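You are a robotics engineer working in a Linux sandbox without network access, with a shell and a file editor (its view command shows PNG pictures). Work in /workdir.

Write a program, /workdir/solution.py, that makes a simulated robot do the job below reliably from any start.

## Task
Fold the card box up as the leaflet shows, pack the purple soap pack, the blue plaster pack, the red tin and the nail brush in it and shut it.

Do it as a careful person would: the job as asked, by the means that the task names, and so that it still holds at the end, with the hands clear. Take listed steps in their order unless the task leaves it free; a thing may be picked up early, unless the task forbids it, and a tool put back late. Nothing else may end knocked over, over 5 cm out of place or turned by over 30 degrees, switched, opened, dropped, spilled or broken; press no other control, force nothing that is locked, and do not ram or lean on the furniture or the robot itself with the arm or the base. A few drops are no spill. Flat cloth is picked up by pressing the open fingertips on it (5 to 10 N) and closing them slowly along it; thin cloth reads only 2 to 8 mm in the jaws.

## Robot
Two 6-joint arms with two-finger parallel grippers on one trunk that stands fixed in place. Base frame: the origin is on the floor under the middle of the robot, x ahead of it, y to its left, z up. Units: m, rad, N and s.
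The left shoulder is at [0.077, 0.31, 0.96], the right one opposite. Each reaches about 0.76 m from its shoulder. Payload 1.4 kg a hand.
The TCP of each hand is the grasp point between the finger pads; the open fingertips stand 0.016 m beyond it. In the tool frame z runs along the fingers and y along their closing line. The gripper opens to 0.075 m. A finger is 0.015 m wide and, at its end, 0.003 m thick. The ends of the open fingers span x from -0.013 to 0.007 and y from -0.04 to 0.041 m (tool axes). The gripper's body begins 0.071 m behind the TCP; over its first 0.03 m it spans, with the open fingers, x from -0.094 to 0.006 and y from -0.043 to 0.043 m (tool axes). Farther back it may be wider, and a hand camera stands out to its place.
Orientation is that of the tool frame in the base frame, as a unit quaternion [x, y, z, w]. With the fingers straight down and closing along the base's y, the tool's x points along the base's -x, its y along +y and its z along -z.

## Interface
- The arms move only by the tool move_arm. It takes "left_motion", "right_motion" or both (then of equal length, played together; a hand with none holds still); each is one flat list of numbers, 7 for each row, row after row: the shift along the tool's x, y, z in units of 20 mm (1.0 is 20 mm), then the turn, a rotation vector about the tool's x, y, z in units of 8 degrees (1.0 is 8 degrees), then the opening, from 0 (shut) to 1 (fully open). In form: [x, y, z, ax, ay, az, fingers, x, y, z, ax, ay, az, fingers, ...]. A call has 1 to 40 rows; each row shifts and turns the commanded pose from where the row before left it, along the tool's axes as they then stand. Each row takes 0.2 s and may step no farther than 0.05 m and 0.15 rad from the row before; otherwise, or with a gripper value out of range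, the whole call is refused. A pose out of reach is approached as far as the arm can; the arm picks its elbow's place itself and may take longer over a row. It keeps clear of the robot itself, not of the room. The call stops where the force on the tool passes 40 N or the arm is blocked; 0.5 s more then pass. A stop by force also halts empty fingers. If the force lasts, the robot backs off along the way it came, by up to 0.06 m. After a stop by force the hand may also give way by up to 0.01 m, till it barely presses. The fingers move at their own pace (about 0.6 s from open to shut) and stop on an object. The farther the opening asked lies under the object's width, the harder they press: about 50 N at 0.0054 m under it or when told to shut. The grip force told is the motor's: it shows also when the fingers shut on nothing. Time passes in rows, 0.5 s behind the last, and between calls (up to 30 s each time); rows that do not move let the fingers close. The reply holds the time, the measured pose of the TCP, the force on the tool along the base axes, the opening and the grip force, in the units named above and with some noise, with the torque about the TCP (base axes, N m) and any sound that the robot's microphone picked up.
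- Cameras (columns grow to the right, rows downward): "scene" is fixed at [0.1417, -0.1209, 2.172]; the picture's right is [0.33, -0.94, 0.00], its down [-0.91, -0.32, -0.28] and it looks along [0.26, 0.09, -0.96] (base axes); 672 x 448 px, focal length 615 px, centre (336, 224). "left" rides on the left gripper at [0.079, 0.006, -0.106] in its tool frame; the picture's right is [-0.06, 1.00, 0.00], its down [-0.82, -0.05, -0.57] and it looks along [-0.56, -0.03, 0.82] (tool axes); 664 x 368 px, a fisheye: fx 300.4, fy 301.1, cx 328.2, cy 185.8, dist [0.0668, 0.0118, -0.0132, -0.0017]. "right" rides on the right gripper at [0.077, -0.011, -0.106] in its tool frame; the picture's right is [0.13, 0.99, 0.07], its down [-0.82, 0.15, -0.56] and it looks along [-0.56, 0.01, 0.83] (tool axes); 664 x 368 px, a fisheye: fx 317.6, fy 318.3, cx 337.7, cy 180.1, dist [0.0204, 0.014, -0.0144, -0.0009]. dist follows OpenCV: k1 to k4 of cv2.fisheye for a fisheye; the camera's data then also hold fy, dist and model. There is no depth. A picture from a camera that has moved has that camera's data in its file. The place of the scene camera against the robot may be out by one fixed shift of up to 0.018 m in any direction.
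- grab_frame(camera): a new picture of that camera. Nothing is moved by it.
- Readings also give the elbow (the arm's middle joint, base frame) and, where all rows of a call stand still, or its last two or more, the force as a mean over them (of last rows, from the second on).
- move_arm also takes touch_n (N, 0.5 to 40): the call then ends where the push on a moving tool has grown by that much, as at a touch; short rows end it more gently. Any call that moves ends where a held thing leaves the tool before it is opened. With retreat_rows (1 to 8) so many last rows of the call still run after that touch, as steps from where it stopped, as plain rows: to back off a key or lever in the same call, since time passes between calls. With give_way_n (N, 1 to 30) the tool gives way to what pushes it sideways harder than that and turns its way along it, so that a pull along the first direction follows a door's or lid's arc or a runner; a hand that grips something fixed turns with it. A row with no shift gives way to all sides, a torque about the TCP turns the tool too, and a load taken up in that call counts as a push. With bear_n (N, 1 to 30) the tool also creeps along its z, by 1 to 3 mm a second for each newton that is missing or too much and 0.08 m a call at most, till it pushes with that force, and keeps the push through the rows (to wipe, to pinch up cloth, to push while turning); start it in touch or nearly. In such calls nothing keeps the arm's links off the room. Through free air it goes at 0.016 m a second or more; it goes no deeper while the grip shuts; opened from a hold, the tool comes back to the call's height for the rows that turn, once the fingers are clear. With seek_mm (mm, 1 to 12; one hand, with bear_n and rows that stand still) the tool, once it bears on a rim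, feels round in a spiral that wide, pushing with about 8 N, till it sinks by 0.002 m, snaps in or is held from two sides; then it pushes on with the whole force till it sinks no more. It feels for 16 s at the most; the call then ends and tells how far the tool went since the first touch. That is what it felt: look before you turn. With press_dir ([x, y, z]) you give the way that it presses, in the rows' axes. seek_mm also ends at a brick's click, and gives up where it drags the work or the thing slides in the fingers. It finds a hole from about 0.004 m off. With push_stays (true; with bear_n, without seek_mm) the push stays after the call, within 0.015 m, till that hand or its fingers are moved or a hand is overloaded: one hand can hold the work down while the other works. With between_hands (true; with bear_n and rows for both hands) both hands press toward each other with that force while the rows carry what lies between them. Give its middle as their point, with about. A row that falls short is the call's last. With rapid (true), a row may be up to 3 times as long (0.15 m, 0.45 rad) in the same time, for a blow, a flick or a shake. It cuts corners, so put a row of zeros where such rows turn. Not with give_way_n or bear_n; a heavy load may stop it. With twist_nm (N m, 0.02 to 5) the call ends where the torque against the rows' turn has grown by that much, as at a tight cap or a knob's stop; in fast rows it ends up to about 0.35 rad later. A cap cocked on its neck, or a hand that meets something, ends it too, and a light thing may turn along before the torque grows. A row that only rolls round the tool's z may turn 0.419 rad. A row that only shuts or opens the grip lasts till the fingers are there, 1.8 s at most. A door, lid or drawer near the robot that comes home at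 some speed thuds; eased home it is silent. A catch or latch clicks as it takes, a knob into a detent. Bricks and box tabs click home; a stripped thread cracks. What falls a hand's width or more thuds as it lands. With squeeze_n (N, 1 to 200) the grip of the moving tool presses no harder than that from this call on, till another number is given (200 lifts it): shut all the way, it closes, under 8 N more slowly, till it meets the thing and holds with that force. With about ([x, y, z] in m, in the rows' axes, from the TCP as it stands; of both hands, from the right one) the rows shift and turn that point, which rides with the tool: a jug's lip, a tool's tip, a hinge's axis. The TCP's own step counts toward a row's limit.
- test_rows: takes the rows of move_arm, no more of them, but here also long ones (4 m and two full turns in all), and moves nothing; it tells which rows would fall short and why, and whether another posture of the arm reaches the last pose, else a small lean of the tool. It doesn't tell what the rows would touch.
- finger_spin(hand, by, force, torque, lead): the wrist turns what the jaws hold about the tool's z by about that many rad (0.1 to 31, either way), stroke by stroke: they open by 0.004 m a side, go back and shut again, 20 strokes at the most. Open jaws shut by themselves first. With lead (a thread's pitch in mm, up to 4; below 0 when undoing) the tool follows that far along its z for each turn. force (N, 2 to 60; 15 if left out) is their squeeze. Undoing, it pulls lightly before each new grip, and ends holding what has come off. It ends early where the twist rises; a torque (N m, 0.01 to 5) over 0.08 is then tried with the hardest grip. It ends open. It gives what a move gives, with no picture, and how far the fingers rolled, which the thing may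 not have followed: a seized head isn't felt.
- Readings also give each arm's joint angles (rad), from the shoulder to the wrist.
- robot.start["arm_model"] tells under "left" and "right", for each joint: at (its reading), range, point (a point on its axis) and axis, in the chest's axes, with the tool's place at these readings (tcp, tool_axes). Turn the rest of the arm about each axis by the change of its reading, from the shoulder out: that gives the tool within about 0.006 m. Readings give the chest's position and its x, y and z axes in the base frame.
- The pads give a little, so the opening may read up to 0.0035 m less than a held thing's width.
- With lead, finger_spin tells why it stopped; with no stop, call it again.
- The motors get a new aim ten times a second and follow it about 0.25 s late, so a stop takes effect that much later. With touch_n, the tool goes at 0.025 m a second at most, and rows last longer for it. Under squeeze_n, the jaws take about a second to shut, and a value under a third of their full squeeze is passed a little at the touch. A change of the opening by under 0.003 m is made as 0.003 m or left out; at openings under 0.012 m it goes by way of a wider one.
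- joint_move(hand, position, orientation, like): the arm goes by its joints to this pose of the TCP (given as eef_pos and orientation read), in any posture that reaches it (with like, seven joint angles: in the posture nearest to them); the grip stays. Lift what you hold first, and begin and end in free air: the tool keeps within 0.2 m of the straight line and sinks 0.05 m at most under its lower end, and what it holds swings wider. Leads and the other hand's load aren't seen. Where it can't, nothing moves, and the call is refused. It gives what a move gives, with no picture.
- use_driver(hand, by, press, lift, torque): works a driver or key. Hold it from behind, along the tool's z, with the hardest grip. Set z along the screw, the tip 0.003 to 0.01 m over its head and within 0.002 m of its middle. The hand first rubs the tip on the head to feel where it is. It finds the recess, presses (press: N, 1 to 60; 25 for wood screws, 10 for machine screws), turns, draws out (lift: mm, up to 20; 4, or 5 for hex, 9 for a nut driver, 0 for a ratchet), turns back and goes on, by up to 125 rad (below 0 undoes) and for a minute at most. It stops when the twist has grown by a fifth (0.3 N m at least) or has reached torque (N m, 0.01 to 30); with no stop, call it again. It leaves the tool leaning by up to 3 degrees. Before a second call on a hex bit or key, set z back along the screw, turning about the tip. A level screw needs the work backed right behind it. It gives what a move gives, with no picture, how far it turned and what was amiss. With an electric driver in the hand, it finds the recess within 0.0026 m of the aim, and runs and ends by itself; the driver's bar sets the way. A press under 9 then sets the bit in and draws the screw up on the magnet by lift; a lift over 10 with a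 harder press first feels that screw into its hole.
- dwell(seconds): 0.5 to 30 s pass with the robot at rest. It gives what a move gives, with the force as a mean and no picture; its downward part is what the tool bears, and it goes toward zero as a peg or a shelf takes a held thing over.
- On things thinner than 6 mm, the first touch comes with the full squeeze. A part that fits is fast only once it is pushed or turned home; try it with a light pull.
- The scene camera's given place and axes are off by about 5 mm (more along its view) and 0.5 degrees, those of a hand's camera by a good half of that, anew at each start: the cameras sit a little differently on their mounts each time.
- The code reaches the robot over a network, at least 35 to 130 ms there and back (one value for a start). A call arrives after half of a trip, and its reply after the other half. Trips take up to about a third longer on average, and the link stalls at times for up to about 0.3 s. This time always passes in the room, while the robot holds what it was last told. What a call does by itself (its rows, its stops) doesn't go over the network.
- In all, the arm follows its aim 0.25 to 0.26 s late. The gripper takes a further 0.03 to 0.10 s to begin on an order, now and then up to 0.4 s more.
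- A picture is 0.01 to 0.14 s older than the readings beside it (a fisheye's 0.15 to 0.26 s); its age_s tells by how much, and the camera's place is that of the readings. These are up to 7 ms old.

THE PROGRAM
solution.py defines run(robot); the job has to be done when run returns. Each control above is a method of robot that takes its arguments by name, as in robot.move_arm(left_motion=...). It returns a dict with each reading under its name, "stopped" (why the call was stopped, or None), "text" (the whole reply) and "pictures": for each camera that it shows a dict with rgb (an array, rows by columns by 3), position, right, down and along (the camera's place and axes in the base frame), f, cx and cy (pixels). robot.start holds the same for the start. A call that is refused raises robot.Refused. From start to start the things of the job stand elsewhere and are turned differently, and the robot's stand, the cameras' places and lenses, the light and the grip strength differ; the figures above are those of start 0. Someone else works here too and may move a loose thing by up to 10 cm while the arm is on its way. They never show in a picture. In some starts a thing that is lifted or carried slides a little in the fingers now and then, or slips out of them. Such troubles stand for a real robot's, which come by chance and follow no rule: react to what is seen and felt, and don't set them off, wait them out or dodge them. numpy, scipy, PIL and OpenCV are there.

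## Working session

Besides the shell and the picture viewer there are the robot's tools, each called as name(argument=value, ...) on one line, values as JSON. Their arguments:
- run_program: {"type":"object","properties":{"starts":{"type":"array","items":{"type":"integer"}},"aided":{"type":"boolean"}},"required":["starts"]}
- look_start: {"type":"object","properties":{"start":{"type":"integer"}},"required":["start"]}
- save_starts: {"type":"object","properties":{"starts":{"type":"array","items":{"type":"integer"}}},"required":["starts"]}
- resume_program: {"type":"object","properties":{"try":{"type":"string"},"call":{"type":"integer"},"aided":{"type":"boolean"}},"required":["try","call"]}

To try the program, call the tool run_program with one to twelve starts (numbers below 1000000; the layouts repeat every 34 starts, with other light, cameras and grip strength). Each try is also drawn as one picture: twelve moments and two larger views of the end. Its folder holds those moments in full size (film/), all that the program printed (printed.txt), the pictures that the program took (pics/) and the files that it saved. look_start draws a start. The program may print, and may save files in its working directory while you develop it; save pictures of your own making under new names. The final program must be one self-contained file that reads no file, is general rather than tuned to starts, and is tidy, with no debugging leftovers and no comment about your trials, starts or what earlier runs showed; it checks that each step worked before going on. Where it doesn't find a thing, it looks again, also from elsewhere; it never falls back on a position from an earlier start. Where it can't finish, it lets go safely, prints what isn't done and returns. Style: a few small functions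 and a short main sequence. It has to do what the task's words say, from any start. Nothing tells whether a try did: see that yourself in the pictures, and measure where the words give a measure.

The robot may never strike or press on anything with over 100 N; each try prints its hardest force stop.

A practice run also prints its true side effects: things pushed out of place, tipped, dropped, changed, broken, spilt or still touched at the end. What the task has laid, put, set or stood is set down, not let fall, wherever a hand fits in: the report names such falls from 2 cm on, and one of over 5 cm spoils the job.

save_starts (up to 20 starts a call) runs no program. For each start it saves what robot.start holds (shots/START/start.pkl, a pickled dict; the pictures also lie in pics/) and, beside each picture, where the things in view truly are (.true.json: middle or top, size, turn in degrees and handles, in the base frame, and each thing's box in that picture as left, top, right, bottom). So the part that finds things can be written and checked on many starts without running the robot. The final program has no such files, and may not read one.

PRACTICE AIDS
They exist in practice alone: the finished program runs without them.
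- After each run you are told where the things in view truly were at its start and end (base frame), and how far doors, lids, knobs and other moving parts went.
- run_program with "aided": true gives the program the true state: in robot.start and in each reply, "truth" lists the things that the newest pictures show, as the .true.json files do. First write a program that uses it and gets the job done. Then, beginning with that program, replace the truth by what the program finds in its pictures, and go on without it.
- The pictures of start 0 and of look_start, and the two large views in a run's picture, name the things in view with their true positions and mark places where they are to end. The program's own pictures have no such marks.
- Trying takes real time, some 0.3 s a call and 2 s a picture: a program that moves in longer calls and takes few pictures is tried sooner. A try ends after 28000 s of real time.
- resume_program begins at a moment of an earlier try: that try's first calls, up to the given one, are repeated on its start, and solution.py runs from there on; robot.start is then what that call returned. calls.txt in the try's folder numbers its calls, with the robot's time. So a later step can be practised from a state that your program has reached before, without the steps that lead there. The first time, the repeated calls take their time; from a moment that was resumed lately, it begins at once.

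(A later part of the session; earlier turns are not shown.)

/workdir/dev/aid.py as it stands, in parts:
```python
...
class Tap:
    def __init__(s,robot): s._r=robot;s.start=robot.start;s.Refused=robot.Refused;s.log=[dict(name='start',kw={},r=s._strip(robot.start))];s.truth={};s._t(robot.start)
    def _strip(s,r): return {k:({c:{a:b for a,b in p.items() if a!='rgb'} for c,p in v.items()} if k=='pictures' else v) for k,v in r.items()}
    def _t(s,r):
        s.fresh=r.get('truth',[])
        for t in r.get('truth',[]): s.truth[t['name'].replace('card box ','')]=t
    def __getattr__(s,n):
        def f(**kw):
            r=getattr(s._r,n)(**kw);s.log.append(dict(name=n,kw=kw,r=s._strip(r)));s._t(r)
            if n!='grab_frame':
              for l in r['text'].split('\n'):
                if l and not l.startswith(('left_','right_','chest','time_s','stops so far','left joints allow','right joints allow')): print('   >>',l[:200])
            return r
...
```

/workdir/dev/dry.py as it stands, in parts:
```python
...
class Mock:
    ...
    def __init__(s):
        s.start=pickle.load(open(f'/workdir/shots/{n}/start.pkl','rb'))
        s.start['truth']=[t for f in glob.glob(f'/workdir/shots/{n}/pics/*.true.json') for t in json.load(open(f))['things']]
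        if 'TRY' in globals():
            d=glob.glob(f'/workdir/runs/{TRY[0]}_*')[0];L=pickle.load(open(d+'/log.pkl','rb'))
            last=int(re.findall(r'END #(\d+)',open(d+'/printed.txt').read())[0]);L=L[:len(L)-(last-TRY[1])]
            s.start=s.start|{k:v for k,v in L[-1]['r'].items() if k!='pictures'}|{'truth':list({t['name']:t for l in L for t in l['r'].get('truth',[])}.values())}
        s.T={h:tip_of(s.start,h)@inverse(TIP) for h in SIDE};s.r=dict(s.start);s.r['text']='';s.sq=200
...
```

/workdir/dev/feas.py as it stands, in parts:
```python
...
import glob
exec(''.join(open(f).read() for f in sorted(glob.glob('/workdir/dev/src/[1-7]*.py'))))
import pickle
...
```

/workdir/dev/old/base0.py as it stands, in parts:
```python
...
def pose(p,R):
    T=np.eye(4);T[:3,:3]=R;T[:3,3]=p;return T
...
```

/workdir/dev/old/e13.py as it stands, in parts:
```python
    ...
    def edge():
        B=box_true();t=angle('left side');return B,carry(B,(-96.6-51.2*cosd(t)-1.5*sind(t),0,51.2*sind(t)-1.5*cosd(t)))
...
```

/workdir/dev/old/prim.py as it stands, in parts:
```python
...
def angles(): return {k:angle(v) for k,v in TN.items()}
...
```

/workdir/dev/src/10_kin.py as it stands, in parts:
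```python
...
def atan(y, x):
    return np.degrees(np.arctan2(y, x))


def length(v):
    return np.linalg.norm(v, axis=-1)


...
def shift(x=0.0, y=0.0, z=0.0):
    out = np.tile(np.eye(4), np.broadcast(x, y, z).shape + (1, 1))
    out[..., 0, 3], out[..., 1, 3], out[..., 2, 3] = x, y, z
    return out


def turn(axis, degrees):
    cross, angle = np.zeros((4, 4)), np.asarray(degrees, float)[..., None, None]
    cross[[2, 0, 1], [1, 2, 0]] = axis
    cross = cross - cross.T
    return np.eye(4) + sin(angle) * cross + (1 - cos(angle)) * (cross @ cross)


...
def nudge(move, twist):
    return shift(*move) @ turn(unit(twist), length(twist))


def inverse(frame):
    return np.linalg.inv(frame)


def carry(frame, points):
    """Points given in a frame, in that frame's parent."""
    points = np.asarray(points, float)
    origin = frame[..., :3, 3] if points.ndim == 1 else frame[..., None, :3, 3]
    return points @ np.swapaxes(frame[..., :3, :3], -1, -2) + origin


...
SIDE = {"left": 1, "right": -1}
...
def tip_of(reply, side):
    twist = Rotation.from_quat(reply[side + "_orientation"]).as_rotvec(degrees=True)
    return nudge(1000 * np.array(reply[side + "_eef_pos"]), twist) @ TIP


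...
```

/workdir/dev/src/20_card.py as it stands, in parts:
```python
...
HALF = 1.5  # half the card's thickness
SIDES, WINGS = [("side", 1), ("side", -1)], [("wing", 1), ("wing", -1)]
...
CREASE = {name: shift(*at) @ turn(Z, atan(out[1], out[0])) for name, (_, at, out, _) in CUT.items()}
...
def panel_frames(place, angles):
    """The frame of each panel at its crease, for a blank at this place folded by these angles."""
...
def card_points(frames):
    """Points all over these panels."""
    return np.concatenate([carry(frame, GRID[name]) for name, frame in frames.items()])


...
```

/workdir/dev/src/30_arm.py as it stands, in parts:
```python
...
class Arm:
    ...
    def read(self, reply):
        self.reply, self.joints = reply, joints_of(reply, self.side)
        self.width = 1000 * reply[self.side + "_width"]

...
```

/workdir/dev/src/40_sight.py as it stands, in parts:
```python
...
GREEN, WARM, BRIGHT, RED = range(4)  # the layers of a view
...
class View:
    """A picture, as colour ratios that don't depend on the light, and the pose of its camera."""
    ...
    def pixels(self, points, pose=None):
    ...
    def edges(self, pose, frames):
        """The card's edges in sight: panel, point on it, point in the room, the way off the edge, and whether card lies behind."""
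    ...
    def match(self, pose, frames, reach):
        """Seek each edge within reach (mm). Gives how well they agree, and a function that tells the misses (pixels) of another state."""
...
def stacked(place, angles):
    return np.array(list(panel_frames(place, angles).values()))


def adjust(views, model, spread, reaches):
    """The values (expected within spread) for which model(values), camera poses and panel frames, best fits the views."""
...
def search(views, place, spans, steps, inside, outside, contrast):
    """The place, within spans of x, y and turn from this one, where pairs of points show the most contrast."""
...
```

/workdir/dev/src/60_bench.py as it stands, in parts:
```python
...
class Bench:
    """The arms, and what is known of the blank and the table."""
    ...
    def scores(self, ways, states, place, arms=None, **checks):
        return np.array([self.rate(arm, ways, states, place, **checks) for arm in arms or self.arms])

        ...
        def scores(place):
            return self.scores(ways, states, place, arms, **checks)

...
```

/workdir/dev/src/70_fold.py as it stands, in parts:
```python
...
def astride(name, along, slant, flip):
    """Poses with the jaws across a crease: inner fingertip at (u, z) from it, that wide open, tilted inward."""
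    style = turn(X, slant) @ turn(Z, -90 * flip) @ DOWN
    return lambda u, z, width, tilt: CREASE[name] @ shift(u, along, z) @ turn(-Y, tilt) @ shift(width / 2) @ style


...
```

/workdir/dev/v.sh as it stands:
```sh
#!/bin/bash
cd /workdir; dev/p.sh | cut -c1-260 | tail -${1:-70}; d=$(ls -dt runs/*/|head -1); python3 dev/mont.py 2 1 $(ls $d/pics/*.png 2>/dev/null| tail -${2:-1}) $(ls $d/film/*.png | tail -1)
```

View /workdir/v/m.png

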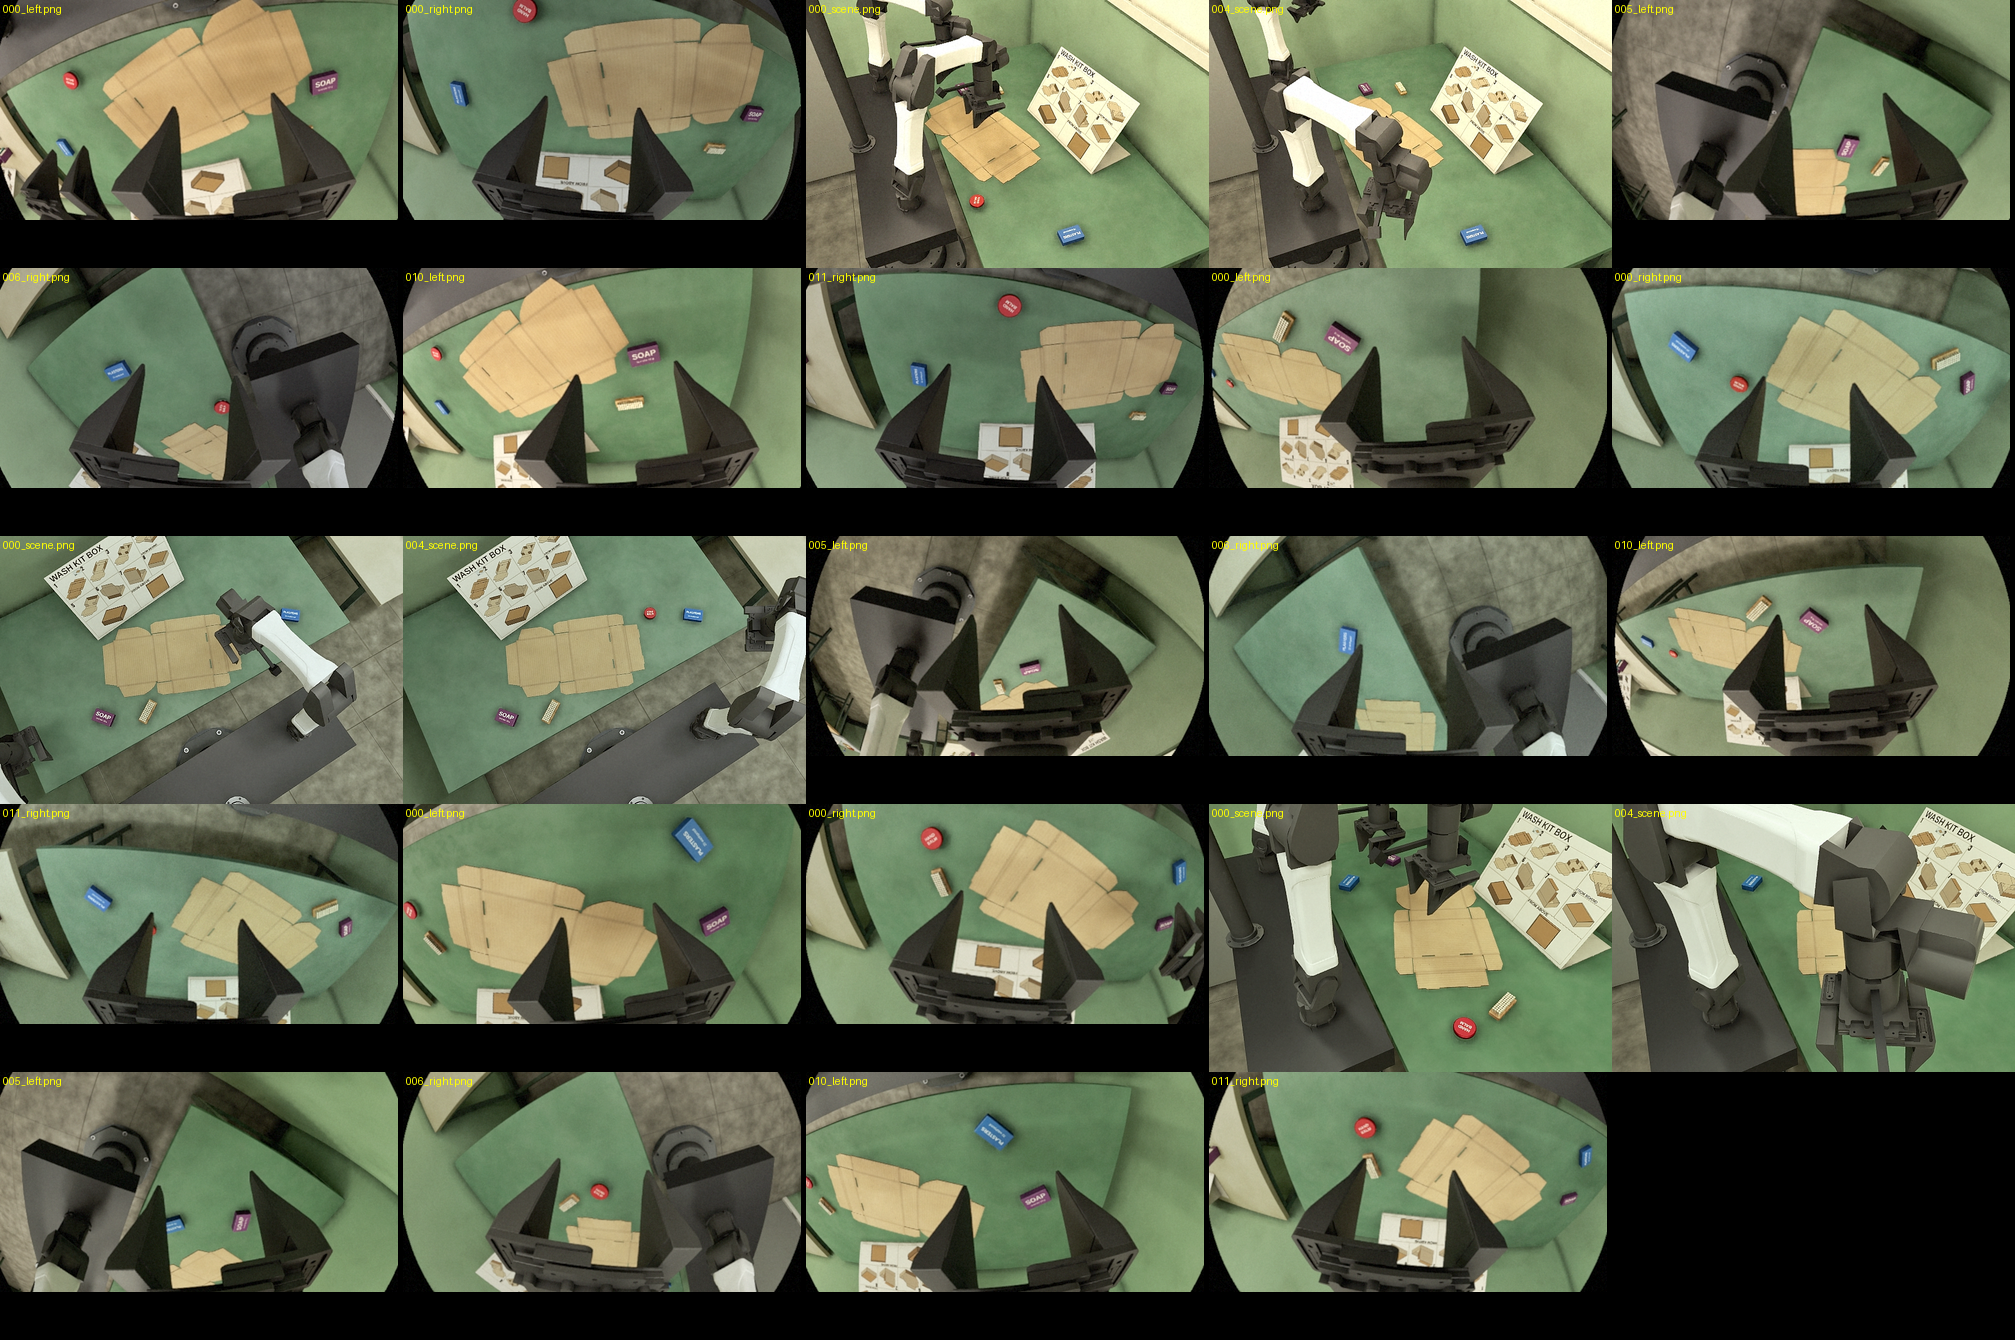

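```bash
cd /workdir/dev; cat > off.py <<'E'
"""offline helpers: loads src + pictures"""
import glob,json,pickle,sys,time,os
for f in sorted(glob.glob('/workdir/dev/src/[1-7]*.py')): exec(compile(open(f).read(),f,'exec'))
np.set_printoptions(suppress=True,precision=1,linewidth=220)
def pic(f):
    d=json.load(open(f[:-4]+'.json'));d=d.get('camera',d) if isinstance(d.get('camera'),dict) else d
    d={k:np.array(v) if isinstance(v,list) else v for k,v in d.items()};d['rgb']=cv2.imread(f)[...,::-1].copy();return d
def shot(n):
    s=pickle.load(open(f'/workdir/shots/{n}/start.pkl','rb'))
    return s,{t['name']:t for f in glob.glob(f'/workdir/shots/{n}/pics/*.true.json') for t in json.load(open(f))['things']}
def yaw(p): return atan(p[1,0],p[0,0])
def wrap(a): return (a+180)%360-180
def draw(view,pose,frames,reach=3,k=2):
    im=cv2.resize(view.lens['rgb'][...,::-1],None,fx=k,fy=k,interpolation=cv2.INTER_CUBIC);d=view.match(pose,frames,reach)[1].dev
    for m,n,o,t,i in zip(d['middle'],d['normal'],d['offset'],d['trust'],d['inner']):
        P=lambda u:tuple(int(v) for v in np.clip((u+.5)*k,-9999,9999))
        if t>0: cv2.line(im,P(m),P(m+n*o),(255,255,255),1)
        cv2.circle(im,P(m),1,((255,0,0) if i else (0,0,255)) if t>0 else ((255,255,0) if i else (0,0,0)),-1)
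    return im
def sheet(ims,cols=2,scale=1):
    h=max(i.shape[0] for i in ims);w=max(i.shape[1] for i in ims);M=np.zeros((h*-(-len(ims)//cols),w*cols,3),np.uint8)
    for k,i in enumerate(ims): M[k//cols*h:k//cols*h+i.shape[0],k%cols*w:k%cols*w+i.shape[1]]=i
    cv2.imwrite('/workdir/v/m.png',cv2.resize(M,None,fx=scale,fy=scale,interpolation=cv2.INTER_AREA))
def replay(d):
    """the calls of a run, with their pictures"""
    L=pickle.load(open(d+'/log.pkl','rb'));F=sorted(glob.glob(d+'/pics/*.png'),key=lambda f:int(os.path.basename(f).split('_')[0]))
    S=[f for f in F if '/000_' in f];F=[f for f in F if f not in S]
    for f in S: L[0]['r']['pictures'][f[:-4].split('_')[-1]]['rgb']=cv2.imread(f)[...,::-1].copy()
    for l,f in zip([l for l in L if l['name']=='grab_frame'],F): l['r']['pictures'][l['kw']['camera']]['rgb']=cv2.imread(f)[...,::-1].copy();l['file']=f
    return L
E
cat > t1.py <<'E'
from off import *
for n in range(int(sys.argv[1]),34,2):
    s,T=shot(n);V=[View(p) for p in s['pictures'].values()];t0=time.time()
    _,_,pts,out,inner=V[0].edges(shift(0,0,3000),stacked(np.eye(4),{}));pts,out=pts[::3],out[::3]
    p,sc=search(V,shift(420,-60,740),(160,260,180),(20,20,6),pts-18*out,pts+18*out,lambda d:np.minimum(-d[...,GREEN]/.15,d[...,WARM]/.25))
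    t=T['card box'];print(n,(p[:3,3]-1000*np.array(t['centre'])).round(),round(wrap(yaw(p)-t['yaw'])),round(sc,2),end=' | ')
    F=stacked(p,{})
    for v in V:
        x=adjust([v],lambda x:([v.pose@nudge(x[:3],x[3:])],F),np.repeat((8,3.),3),(50,30,15,8,4,2))
        a,m=v.match(v.pose@nudge(x[:3],x[3:]),F,2);d=m.dev;ok=a>.3
        print(int(a.sum()),'%.2f %.2f'%(np.median(d['offset'][ok]),np.std(d['offset'][ok])),end=' | ')
    print(round(time.time()-t0))
E
export OMP_NUM_THREADS=1 OPENBLAS_NUM_THREADS=1; python3 t1.py 0 > /tmp/a & python3 t1.py 1 > /tmp/b; wait; cat /tmp/a /tmp/b
```

```text
0 [-3.  8.  1.] 3 1.35 | 131 0.01 0.19 | 92 -0.07 0.39 | 107 -0.01 0.41 | 1
2 [ -8. 131.  -4.] -180 0.96 | 44 0.12 1.05 | 45 -0.04 0.89 | 55 -0.03 0.89 | 1
4 [7. 4. 5.] -1 2.4 | 165 -0.00 0.32 | 149 -0.05 0.31 | 136 -0.10 0.34 | 1
6 [ -2. -22.  -6.] 1 1.41 | 157 0.01 0.20 | 137 -0.02 0.32 | 120 -0.06 0.29 | 1
8 [-23.  12.  -8.] 0 0.89 | 107 -0.05 0.24 | 15 -0.09 0.23 | 92 -0.01 0.31 | 1
10 [-4. 19. -7.] 0 2.18 | 141 -0.01 0.17 | 169 0.02 0.40 | 149 -0.07 0.33 | 1
12 [  3.  -8. -11.] 0 1.83 | 142 0.01 0.19 | 119 -0.02 0.31 | 127 -0.04 0.29 | 0
14 [17. -4.  3.] -2 1.46 | 127 -0.00 0.19 | 129 -0.07 0.26 | 160 -0.04 0.34 | 1
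16 [ 3. 14. -2.] 0 1.85 | 176 -0.03 0.19 | 118 -0.03 0.22 | 172 -0.01 0.24 | 0
18 [9. 9. 6.] 2 1.76 | 177 -0.02 0.24 | 137 -0.02 0.30 | 106 -0.02 0.20 | 1
20 [11. -3.  5.] -1 1.24 | 112 0.05 0.23 | 131 -0.04 0.24 | 86 -0.00 0.21 | 1
22 [ -2. -10.   0.] -2 1.88 | 106 -0.01 0.17 | 145 -0.03 0.20 | 137 -0.03 0.31 | 1
24 [19. -5.  1.] 0 1.8 | 161 0.01 0.19 | 143 -0.00 0.22 | 128 -0.03 0.32 | 0
26 [ 3. -1.  0.] 2 1.96 | 114 0.01 0.17 | 137 -0.03 0.23 | 149 -0.07 0.32 | 0
28 [ 13. -15.  -2.] 0 2.03 | 123 0.00 0.21 | 145 0.03 0.23 | 151 0.01 0.33 | 0
30 [ -3. -19.   6.] 2 1.54 | 131 -0.02 0.29 | 138 -0.02 0.20 | 110 -0.01 0.27 | 1
32 [-18.   2.  -1.] 0 1.87 | 134 -0.01 0.22 | 143 -0.04 0.27 | 133 -0.06 0.25 | 0
1 [-6.  1. -3.] 0 1.51 | 103 0.01 0.23 | 134 -0.02 0.33 | 131 -0.01 0.35 | 0
3 [ -2. -12.  -8.] -2 2.11 | 137 0.00 0.18 | 149 -0.02 0.27 | 135 -0.02 0.24 | 0
5 [  6.  -8. -10.] 4 1.43 | 114 0.02 0.21 | 130 -0.02 0.31 | 127 -0.01 0.22 | 0
7 [ 2.  3. -7.] 2 1.51 | 143 0.01 0.16 | 139 -0.04 0.26 | 112 -0.01 0.28 | 0
9 [-13.  12.   3.] -2 1.57 | 143 -0.08 0.21 | 148 -0.03 0.24 | 131 -0.04 0.24 | 0
11 [15. -4.  8.] 0 1.52 | 173 -0.03 0.35 | 128 -0.05 0.23 | 110 -0.08 0.32 | 0
13 [8. 3. 6.] 1 1.24 | 90 0.02 0.29 | 128 -0.05 0.23 | 124 -0.06 0.30 | 1
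15 [ -7.   6. -10.] 0 1.68 | 152 -0.02 0.19 | 145 -0.03 0.30 | 146 -0.03 0.22 | 1
17 [ -4. -10.   5.] -1 1.57 | 158 -0.00 0.21 | 141 -0.03 0.23 | 116 -0.02 0.38 | 1
19 [ 10.   5. -10.] 0 1.26 | 96 0.02 0.20 | 122 -0.05 0.25 | 110 -0.06 0.33 | 1
21 [-19.   7.   2.] 0 1.77 | 139 -0.06 0.27 | 111 -0.04 0.53 | 91 -0.03 0.24 | 0
23 [11.  3. -2.] 0 1.49 | 139 0.02 0.17 | 132 0.00 0.25 | 133 -0.06 0.28 | 0
25 [-8.  4.  3.] -1 1.79 | 144 -0.01 0.16 | 137 -0.01 0.28 | 103 0.00 0.23 | 1
27 [6. 1. 4.] 0 1.71 | 132 -0.00 0.36 | 108 -0.03 0.30 | 115 0.01 0.22 | 1
29 [ 5.  3. -2.] -2 1.3 | 159 -0.03 0.26 | 13 0.08 1.01 | 107 -0.01 0.43 | 0
31 [  1. -12.   6.] -3 1.02 | 106 -0.02 0.20 | 160 -0.02 0.36 | 88 0.01 0.30 | 1
33 [ -8.   9. -10.] -2 1.74 | 112 -0.03 0.31 | 149 -0.03 0.31 | 149 -0.04 0.30 | 1
```

```bash
cd /workdir/dev; python3 - <<'E'
from off import *
seen={}
for d in sorted(glob.glob('/workdir/runs/*')):
    try: L=pickle.load(open(d+'/log.pkl','rb'))
    except Exception: continue
    for l in L:
        for t in (l.get('r',{}).get('truth',[]) if isinstance(l,dict) else []):
            if not t['name'].startswith(('card box','purple soap','blue pl','red tin','nail b')): seen.setdefault((d.split('_')[-1],t['name']),t)
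for k,t in seen.items(): print(k,t)
ims=[]
for n in (0,16,4,27,9,18):
    s,T=shot(n);ims.append(s['pictures']['scene']['rgb'][...,::-1])
E
grep -o "leaflet[^;]*" ../runs/*/*.txt | head -3
```

```text
('start18', 'leaflet') {'name': 'leaflet', 'centre': [0.825, -0.03, 0.865], 'size': [0.42, 0.193, 0.265], 'yaw': -66.0, 'tilt': 0, 'foot_top_z': [0.732, 0.998]}
('start16', 'leaflet') {'name': 'leaflet', 'centre': [0.745, 0.019, 0.874], 'size': [0.42, 0.193, 0.265], 'yaw': -95.0, 'tilt': 0, 'foot_top_z': [0.741, 1.006]}
('start50', 'leaflet') {'name': 'leaflet', 'centre': [0.745, 0.019, 0.874], 'size': [0.42, 0.193, 0.265], 'yaw': -95.0, 'tilt': 0, 'foot_top_z': [0.741, 1.006]}
```

```bash
cd /workdir/dev; cat >> src/40_sight.py <<'E'


def seek_card(views, place, angles, spans, steps):
    """A rough search for the blank, folded by these angles."""
    *_, points, across, inner = views[0].edges(inverse(place) @ views[0].pose, stacked(np.eye(4), angles))
    points, across = points[~inner][::3], across[~inner][::3] * steps[0] * 0.7
    return search(views, place, spans, steps, points - across, points + across, lambda d: np.minimum(-d[..., GREEN] / 0.15, d[..., WARM] / 0.25))


def align(view, place, spans):
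    """The camera's pose against the flat blank, from this view alone, and how many of the blank's edge points agree."""
    pose, flat = inverse(seek_card([view], place, {}, spans, (20, 20, 6))[0]) @ view.pose, stacked(np.eye(4), {})
    values = adjust([view], lambda v: ([pose @ nudge(v[:3], v[3:])], flat), np.repeat((20.0, 4), 3), (40, 20, 10, 4, 2))
    pose = pose @ nudge(values[:3], values[3:])
    return pose, view.match(pose, flat, 2)[0].sum()


# ---------------------------------------------------------------- the table

SHEET = turn(Y, -63)  # the leaflet's face from its foot: x up the page, y across it
PAGE = np.array([[0, -210, -60], [297, 210, 0]])


class Table:
    """The table's front edge and the leaflet that stands on it."""

    def __init__(self, views, height):
        def border(inset):
            up, across = np.linspace(inset, 297 - inset, 12), np.linspace(inset - 210, 210 - inset, 16)
            return carry(SHEET, [(x, y, 0) for x, y in [*product(up, across[[0, -1]]), *product(up[[0, -1]], across)]])

        self.leaflet, _ = search(views, shift(700, 0, height), (220, 300, 48), (12, 12, 4), border(7), border(-10),
                                 lambda d: np.minimum(-d[..., GREEN], 0.2 + d[..., BRIGHT]) / 0.2)
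        line = np.linspace(-500 * Y, 500 * Y, 80)
        self.edge, _ = search(views, shift(280, 0, height), (200, 0, 48), (10, 1, 3), line + 12 * X, line - 25 * X, lambda d: d[..., GREEN] / 0.2)

    def distance(self, points):
        """How far these points are from the leaflet."""
        local = carry(inverse(self.leaflet @ SHEET), points)
        return length(local - np.clip(local, *PAGE))
E
cat > t2.py <<'E'
from off import *
for n in range(int(sys.argv[1]),34,2):
    s,T=shot(n);V=[View(p) for p in s['pictures'].values()];t=T['card box'];P=shift(*1000*np.array(t['centre']))@turn(Z,t['yaw']);t0=time.process_time()
    A=[align(v,shift(420,-60,740),(180,280,180)) for v in V]
    for v,(p,a) in zip(V,A):
        if a>70: v.pose=P@p
    tb=Table(V,P[2,3]);print(n,[int(a) for p,a in A],tb.leaflet[:2,3].round(),round(yaw(tb.leaflet)),round(tb.edge[0,3]),round(yaw(tb.edge)),'box',P[:2,3],t['yaw'],'gap',round(tb.distance(card_points(panel_frames(P,{}))).min()),round(carry(inverse(tb.edge),card_points(panel_frames(P,{})))[:,0].min()),round(time.process_time()-t0))
    pickle.dump((tb.leaflet,tb.edge),open(f'/workdir/shots/{n}/table.pkl','wb'))
    x,y=np.meshgrid(np.arange(1100,0,-5.),np.arange(800,-800,-5.),indexing='ij');uv=V[0].pixels(np.stack([x,y,0*x+P[2,3]],-1)).astype(np.float32)
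    im=cv2.remap(V[0].lens['rgb'][...,::-1].copy(),uv,None,cv2.INTER_LINEAR);q=lambda p:(int((800-p[1])/5),int((1100-p[0])/5))
    for F,h in((tb.leaflet,210),(tb.edge,500)): cv2.line(im,q(carry(F,h*Y)),q(carry(F,-h*Y)),(0,0,255),1)
    cv2.circle(im,q((250,600)),3,(255,0,0),-1);cv2.putText(im,str(n),(3,15),0,.5,(0,255,255));cv2.imwrite(f'/tmp/o{n}.png',im)
E
export OMP_NUM_THREADS=1 OPENBLAS_NUM_THREADS=1; python3 t2.py 0 > /tmp/a & python3 t2.py 1 > /tmp/b; wait; sort -n /tmp/a /tmp/b; python3 -c "
from off import *
sheet([cv2.imread(f'/tmp/o{n}.png') for n in range(34)],6)"
```

```text
0 [131, 61, 44] [804. -15.] -5 355 -6 box [513. -48.] 149.0 gap 96 -79 1
1 [105, 134, 131] [ 732. -108.] 4 320 -6 box [ 466. -126.] 11.0 gap 105 -53 1
2 [45, 138, 117] [624.   6.] 9 498 5 box [353. -51.] -2.0 gap 93 -310 1
3 [137, 149, 135] [ 729. -198.] -19 302 -5 box [ 517. -183.] 19.0 gap 6 -8 1
4 [165, 149, 136] [ 645. -117.] 9 202 1 box [398. -34.] 19.0 gap 64 -21 1
5 [114, 130, 22] [720. 153.] 9 275 6 box [464. 108.] 160.0 gap 66 -45 1
6 [157, 137, 119] [ 654. -147.] -1 235 2 box [ 492. -163.] -1.0 gap 14 97 1
7 [143, 139, 112] [693. -63.] 3 282 -2 box [ 488. -238.] 12.0 gap 56 15 1
8 [108, 19, 59] [ 750. -222.] -18 342 -4 box [483. -62.] 156.0 gap 144 -76 1
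9 [144, 148, 131] [756. -78.] 6 302 -1 box [ 498. -147.] -24.0 gap 7 10 1
10 [141, 169, 149] [729. -27.] -1 238 3 box [409. -84.] -14.0 gap 124 -12 1
11 [173, 128, 110] [648.  87.] 9 225 9 box [370. 104.] 23.0 gap 98 -39 1
12 [142, 119, 127] [711. 153.] 8 310 6 box [482. -22.] -22.0 gap 0 -24 1
13 [91, 128, 124] [ 723. -141.] 2 260 -6 box [ 382. -113.] -4.0 gap 181 -17 1
14 [127, 129, 160] [615. 186.] 9 195 3 box [348. -16.] -3.0 gap 105 -7 1
15 [152, 57, 47] [648. 180.] 14 258 8 box [482.  24.] -161.0 gap 44 56 1
16 [176, 118, 172] [654.  27.] -4 240 -3 box [ 412. -129.] 1.0 gap 79 24 1
17 [158, 141, 116] [ 684. -237.] 7 270 -5 box [ 479. -245.] 16.0 gap 39 3 1
18 [177, 137, 105] [744. -69.] 23 318 3 box [ 501. -159.] -5.0 gap 8 12 1
19 [53, 122, 110] [ 573. -123.] -3 180 0 box [325. -75.] -8.0 gap 93 -18 1
20 [112, 131, 86] [714. -75.] 8 258 -2 box [394. -87.] -5.0 gap 135 -15 1
21 [140, 111, 90] [ 660. -216.] -4 438 34 box [ 384. -207.] 26.0 gap 81 -322 1
22 [106, 145, 137] [ 684. -141.] 0 212 1 box [ 462. -110.] -22.0 gap 7 61 1
23 [139, 132, 133] [633. -84.] -19 218 -2 box [364. -43.] -42.0 gap 34 -52 1
24 [162, 143, 129] [ 744. -132.] -6 298 -2 box [476. -70.] -14.0 gap 110 9 1
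25 [144, 137, 102] [ 675. -147.] -8 455 38 box [ 433. -204.] 34.0 gap 32 -299 1
26 [114, 137, 149] [ 630. -132.] 5 222 -5 box [ 392. -119.] -19.0 gap 9 6 1
27 [75, 108, 63] [657.  87.] 6 250 2 box [389.  79.] 159.0 gap 76 -91 2
28 [124, 145, 151] [663.  12.] -2 222 -5 box [412. -90.] -4.0 gap 97 47 1
29 [159, 119, 109] [ 765. -243.] -19 330 -6 box [ 495. -173.] -30.0 gap 93 -6 1
30 [131, 138, 110] [ 657. -123.] -6 260 -4 box [498. -66.] -12.0 gap 5 78 1
31 [107, 160, 88] [726. -90.] 5 300 -3 box [499. -73.] 27.0 gap 38 -54 1
32 [134, 143, 133] [714. -21.] -9 285 -4 box [ 508. -152.] 15.0 gap 2 13 1
33 [113, 149, 149] [639. 156.] 12 240 3 box [468.   6.] 26.0 gap 24 -6 2
```

View /workdir/v/m.png

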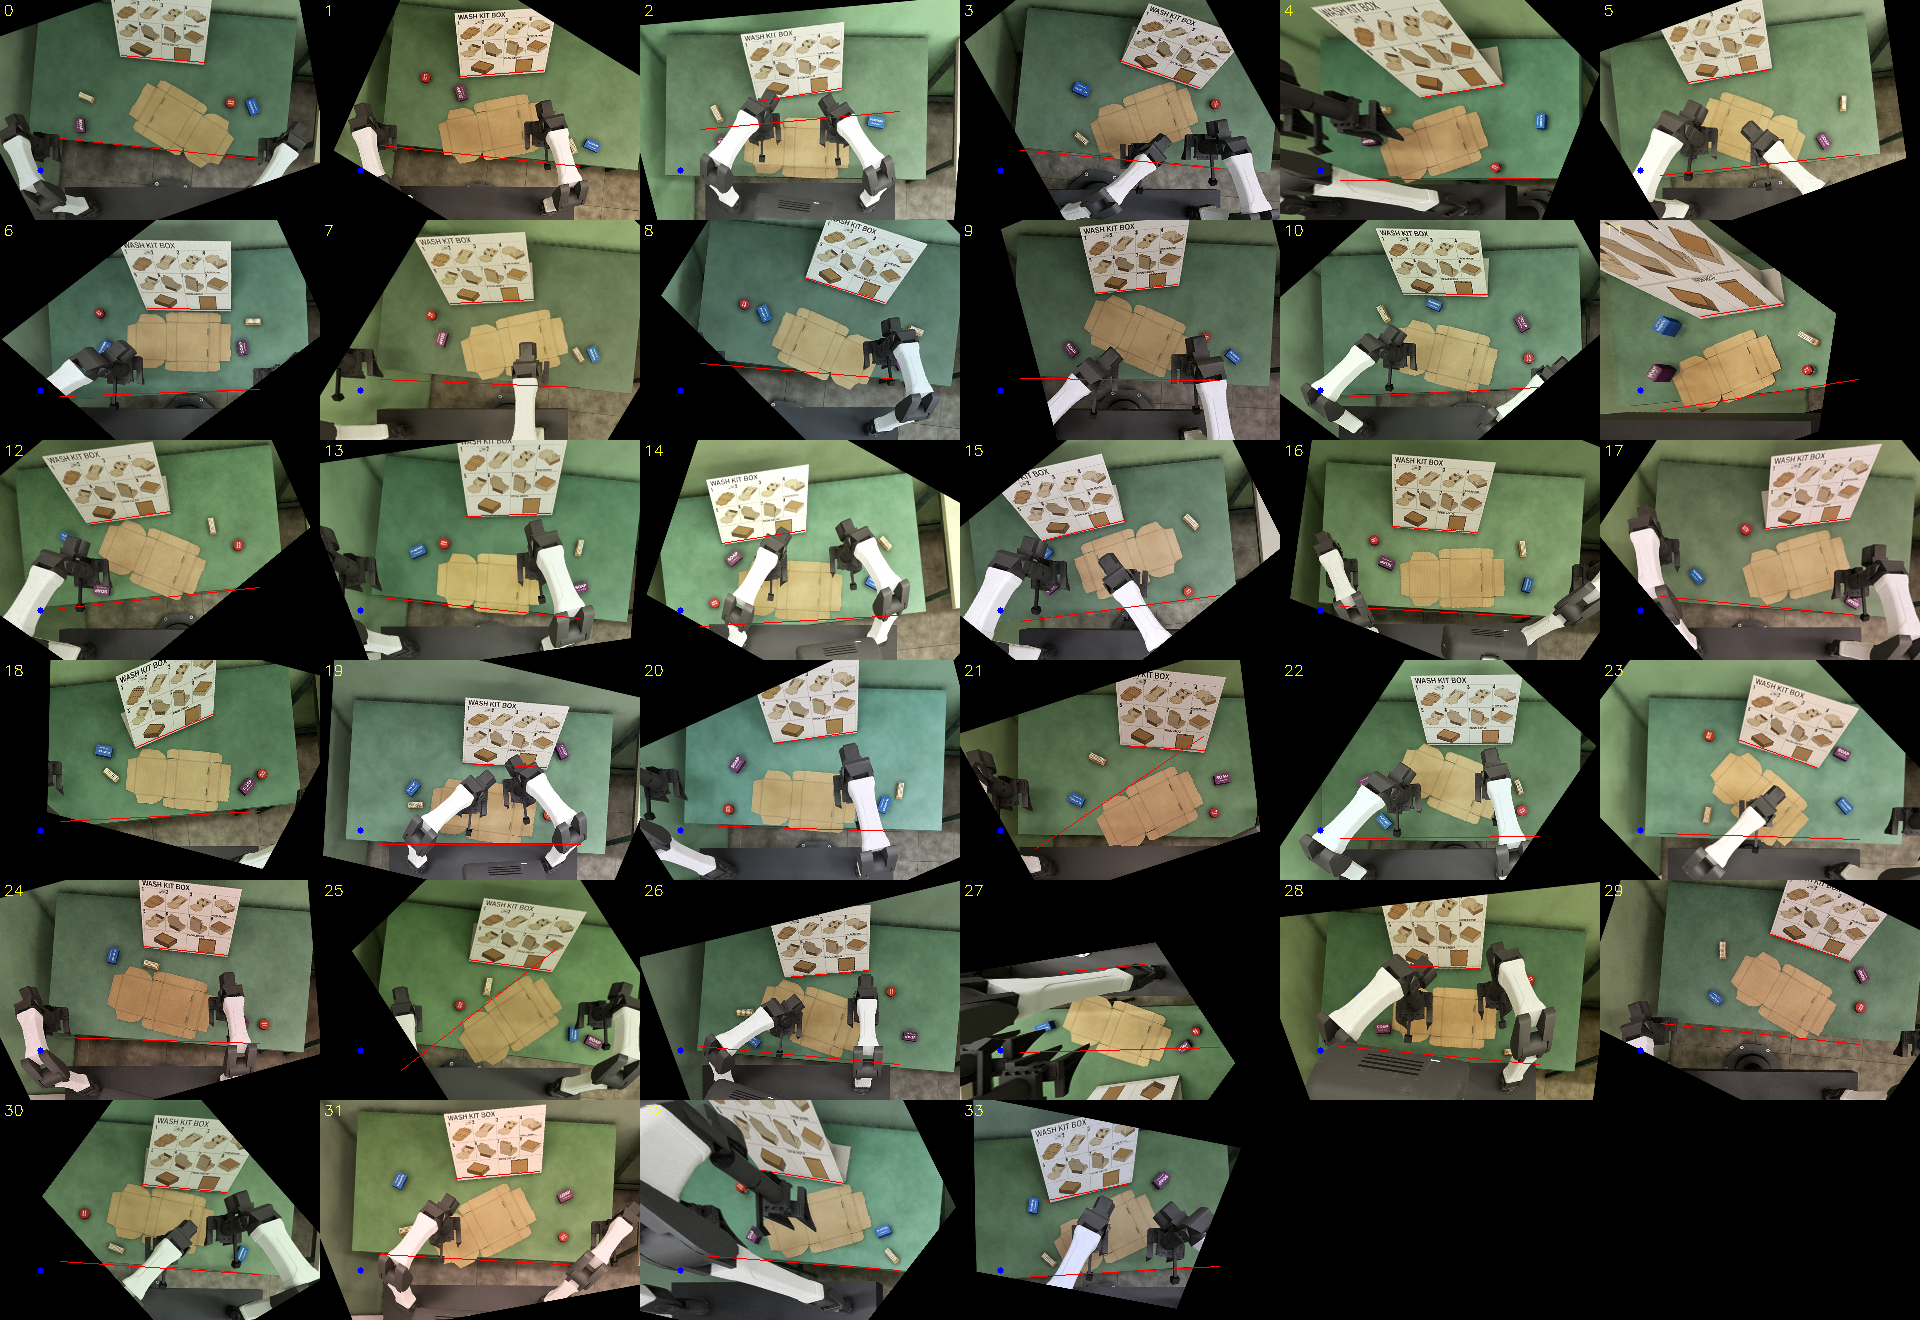

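```bash
cd /workdir/dev
python3 - <<'E'
from off import *
o=''
for n in range(34):
    s,T=shot(n);o+=f"{n}:{s['left_eef_pos'][1]:.2f},{s['right_eef_pos'][1]:.2f} "
print(o)
sheet([shot(n)[0]['pictures'][c]['rgb'][...,::-1] for n,c in((3,'scene'),(7,'scene'),(8,'scene'),(17,'scene'),(7,'left'),(21,'left'))],3,.8)
E
```

```text
0:0.45,-0.47 1:0.40,-0.23 2:0.13,-0.15 3:0.00,-0.24 4:0.13,-0.14 5:0.18,-0.06 6:0.03,-0.50 7:0.38,-0.29 8:0.42,-0.27 9:0.05,-0.26 10:0.08,-0.50 11:0.25,-0.06 12:0.19,-0.46 13:0.41,-0.22 14:0.14,-0.15 15:0.20,-0.10 16:0.42,-0.57 17:0.41,-0.31 18:0.45,-0.58 19:0.06,-0.14 20:0.48,-0.24 21:0.37,-0.61 22:0.08,-0.24 23:0.06,-0.49 24:0.41,-0.28 25:0.35,-0.40 26:0.02,-0.30 27:0.16,-0.05 28:0.06,-0.22 29:0.40,-0.59 30:0.05,-0.18 31:0.11,-0.54 32:0.06,-0.21 33:0.18,-0.08 
```

View /workdir/v/m.png

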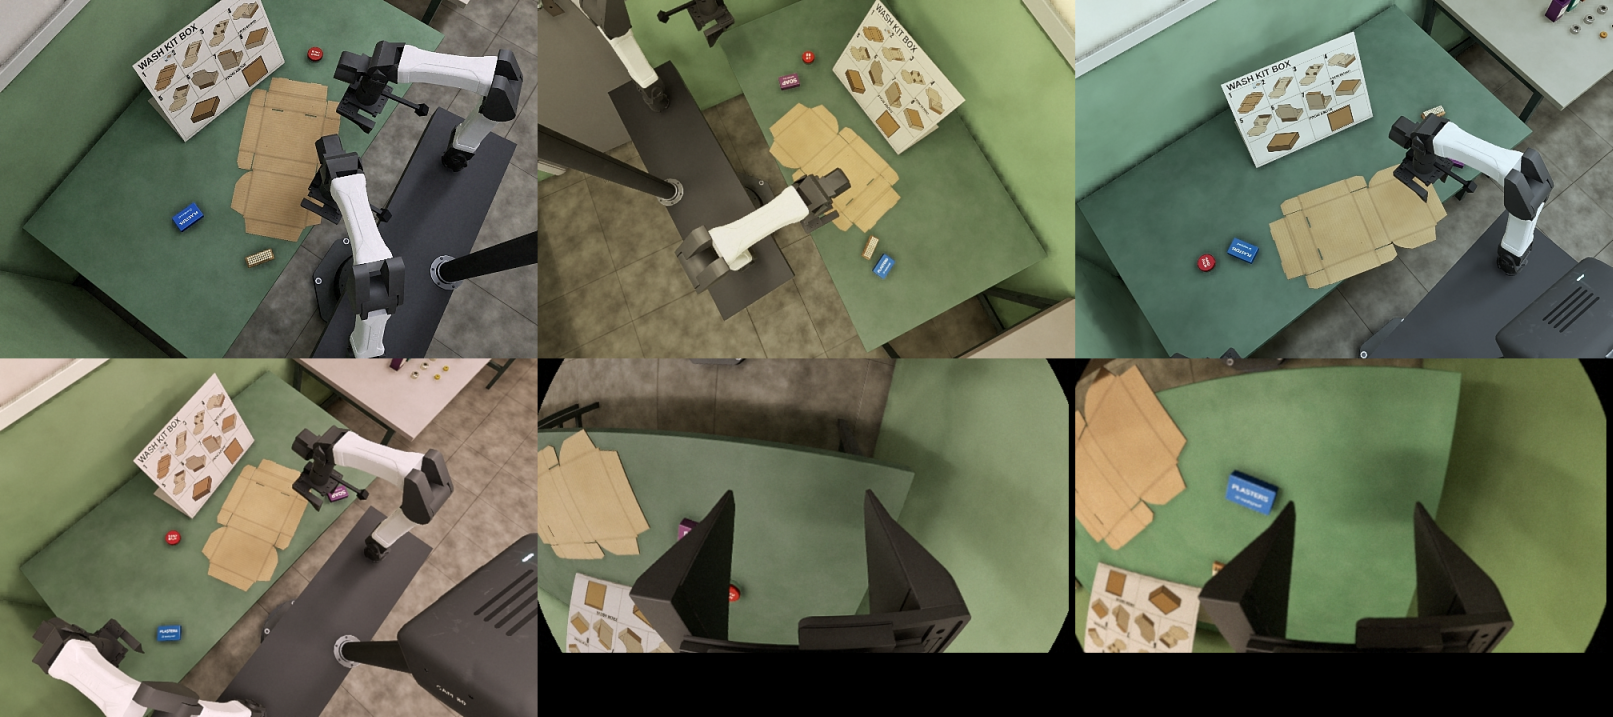

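```bash
cd /workdir/dev; python3 - <<'E'
from off import *
s,T=shot(7);t=T['card box'];P=shift(*1000*np.array(t['centre']))@turn(Z,t['yaw'])
for c,pts in (('left',[(446,3,0),(420,118,0),(468,142,740)]),('scene',[(228,128,0),(225,68,740)])):
  v=View(s['pictures'][c]);v.pose=P@align(v,P,(60,60,12))[0]
  for u,w,z in pts: print(c,z,least_squares(lambda p:v.pixels(np.r_[p,z])-(u,w),[300,500.]).x)
for n in range(0,34,3):
    s,T=shot(n)
    for h in SIDE:
        v=View(s['pictures'][h]);m=inverse(tip_of(s,h))@v.pose;print(n,m[:3,3].round(),round(atan(-m[0,2],m[2,2])),round(v.lens['f']),v.pixels(tip_of(s,h)[:3,3]).round(),end=' | ')
    print()
E
```

```text
left 0 [168.8 699.7]
left 0 [580.2 666.2]
left 740 [361.4 529.1]
scene 0 [235.8 689.3]
scene 740 [327.4 445.8]
0 [  79.    6. -122.] 34 300 [325. 178.] | 0 [  76.  -11. -121.] 34 318 [360. 173.] | 
3 [  81.    5. -122.] 34 292 [328. 181.] | 3 [  84.   -4. -125.] 37 297 [342. 162.] | 
6 [  83.   12. -124.] 35 294 [320. 176.] | 6 [  82.   -7. -123.] 33 315 [353. 188.] | 
9 [  86.    9. -124.] 40 281 [319. 147.] | 9 [  80.   -4. -121.] 39 309 [333. 150.] | 
12 [  84.   10. -124.] 40 314 [342. 153.] | 12 [  83.  -11. -126.] 41 321 [304. 138.] | 
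15 [  81.    3. -126.] 34 296 [351. 171.] | 15 [  86.   -6. -123.] 42 304 [344. 144.] | 
18 [  84.    3. -126.] 34 314 [324. 181.] | 18 [  84.   -3. -126.] 36 293 [336. 165.] | 
21 [  82.    4. -127.] 33 303 [343. 189.] | 21 [  80.  -14. -123.] 41 313 [323. 142.] | 
24 [  76.   12. -122.] 42 287 [340. 134.] | 24 [  81.  -13. -125.] 34 294 [346. 174.] | 
27 [  80.    3. -124.] 34 290 [361. 187.] | 27 [  80.  -14. -121.] 37 316 [360. 163.] | 
30 [  84.    6. -126.] 37 313 [340. 166.] | 30 [  83.   -9. -124.] 34 303 [344. 185.] | 
33 [  84.   11. -127.] 35 303 [318. 185.] | 33 [  83.  -12. -123.] 36 298 [357. 173.] | 
```

```bash
cd /workdir/dev; cat >> off.py <<'E'
def bench_of(n):
    from types import SimpleNamespace as NS
    s,T=shot(n);b=Bench(NS(start=s));t=T['card box'];b.place=shift(*1000*np.array(t['centre']))@turn(Z,t['yaw'])
    b.table=Table.__new__(Table);b.table.leaflet,b.table.edge=pickle.load(open(f'/workdir/shots/{n}/table.pkl','rb'))
    b.items={k:NS(place=shift(*1000*np.array(t['centre'][:2]),1000*t['foot_top_z'][0])@turn(Z,t['yaw']),size=1000*np.array(t['size'])) for k,n in dict(soap='purple soap pack',plasters='blue plaster pack',tin='red tin',brush='nail brush').items() for t in [T.get(n)] if t}
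    return b
E
python3 - <<'E'
import re
p='/workdir/dev/src/40_sight.py';s=open(p).read()
s=s.replace("""        line = np.linspace(-500 * Y, 500 * Y, 80)
        self.edge, _ = search(views, shift(280, 0, height), (200, 0, 48), (10, 1, 3), line + 12 * X, line - 25 * X, lambda d: d[..., GREEN] / 0.2)""","""        line = np.linspace(-550 * Y, 450 * Y, 80)
        self.edge, _ = search(views, shift(270, 0, height), (150, 0, 20), (10, 1, 2), line + 8 * X, line - 16 * X,
                              lambda d: np.minimum(d[..., GREEN], 0.2 + d[..., BRIGHT]) / 0.2)""")
open(p,'w').write(s)
E
export OMP_NUM_THREADS=1 OPENBLAS_NUM_THREADS=1; python3 t2.py 0 > /tmp/a & python3 t2.py 1 > /tmp/b; wait
cat > t3.py <<'E'
from off import *
for n in range(34):
    b=bench_of(n);o=f"{n} {b.place[:2,3]} {yaw(b.place):.0f} edge {b.table.edge[0,3]:.0f}/{yaw(b.table.edge):.0f}: "
    for name in sorted(SIDES,key=lambda k:(b.place@CREASE[k])[0,3])+sorted(WINGS,key=lambda k:(b.place@CREASE[k])[0,3]):
        best=0
        for tilt in (10,20,30,38,42,46,50,54):
            W=[]
            for along,flip in product((-15,0,15) if name in WINGS else (-55,-25,0,25,55),(1,-1)):
                pose=astride(name,along,0,flip)
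                if carry(inverse(b.table.edge)@b.place@CREASE[name],(70,along,0))[0]>5: W.append([pose(65,-HALF,-50,-8),pose(6,60,50,0),pose(3,6,42,tilt)])
            if W and b.scores(np.array(W),[{}]*3,b.place,fingers=False).max()>4: best=tilt
        o+=f" {best:2d}"
    print(o)
E
python3 t3.py
```

```text
0 [513. -48.] 149 edge 360/-6:  10  0  0 54
1 [ 466. -126.] 11 edge 170/1:  38  0 42 54
2 [353. -51.] -2 edge 215/0:   0 54  0 54
3 [ 517. -183.] 19 edge 310/-6:  30  0  0  0
4 [398. -34.] 19 edge 210/1:  42  0  0 54
5 [464. 108.] 160 edge 270/6:  30  0  0 54
6 [ 492. -163.] -1 edge 232/2:  38  0 20  0
7 [ 488. -238.] 12 edge 300/-4:  38  0  0  0
8 [483. -62.] 156 edge 350/-5:   0  0  0 54
9 [ 498. -147.] -24 edge 298/-2:  38  0 10  0
10 [409. -84.] -14 edge 242/2:  42 54 38  0
11 [370. 104.] 23 edge 235/6:   0 54  0 50
12 [482. -22.] -22 edge 320/6:  20  0 20  0
13 [ 382. -113.] -4 edge 255/-8:   0 54  0 54
14 [348. -16.] -3 edge 190/3:   0 54  0 54
15 [482.  24.] -161 edge 265/6:  30  0 20  0
16 [ 412. -129.] 1 edge 248/-4:  50  0  0  0
17 [ 479. -245.] 16 edge 270/-4:  42  0  0  0
18 [ 501. -159.] -5 edge 315/5:  30  0 20  0
19 [325. -75.] -8 edge 180/-1:   0 54  0 54
20 [394. -87.] -5 edge 262/-2:   0 54  0  0
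21 [ 384. -207.] 26 edge 178/-0:  54 54  0 54
22 [ 462. -110.] -22 edge 202/1:  46  0 20  0
23 [364. -43.] -42 edge 208/-2:  54 54 30  0
24 [476. -70.] -14 edge 298/-3:  38  0 20  0
25 [ 433. -204.] 34 edge 255/-7:  50  0  0 54
26 [ 392. -119.] -19 edge 215/-5:  54 54 30  0
27 [389.  79.] 159 edge 248/1:  46  0  0 54
28 [412. -90.] -4 edge 220/-7:  46 54 46  0
29 [ 495. -173.] -30 edge 352/-5:  30  0  0  0
30 [498. -66.] -12 edge 272/-6:  30  0 20  0
31 [499. -73.] 27 edge 310/-3:  30  0  0 54
32 [ 508. -152.] 15 edge 290/-4:  30  0 30  0
33 [468.   6.] 26 edge 242/3:  38  0  0 54
```

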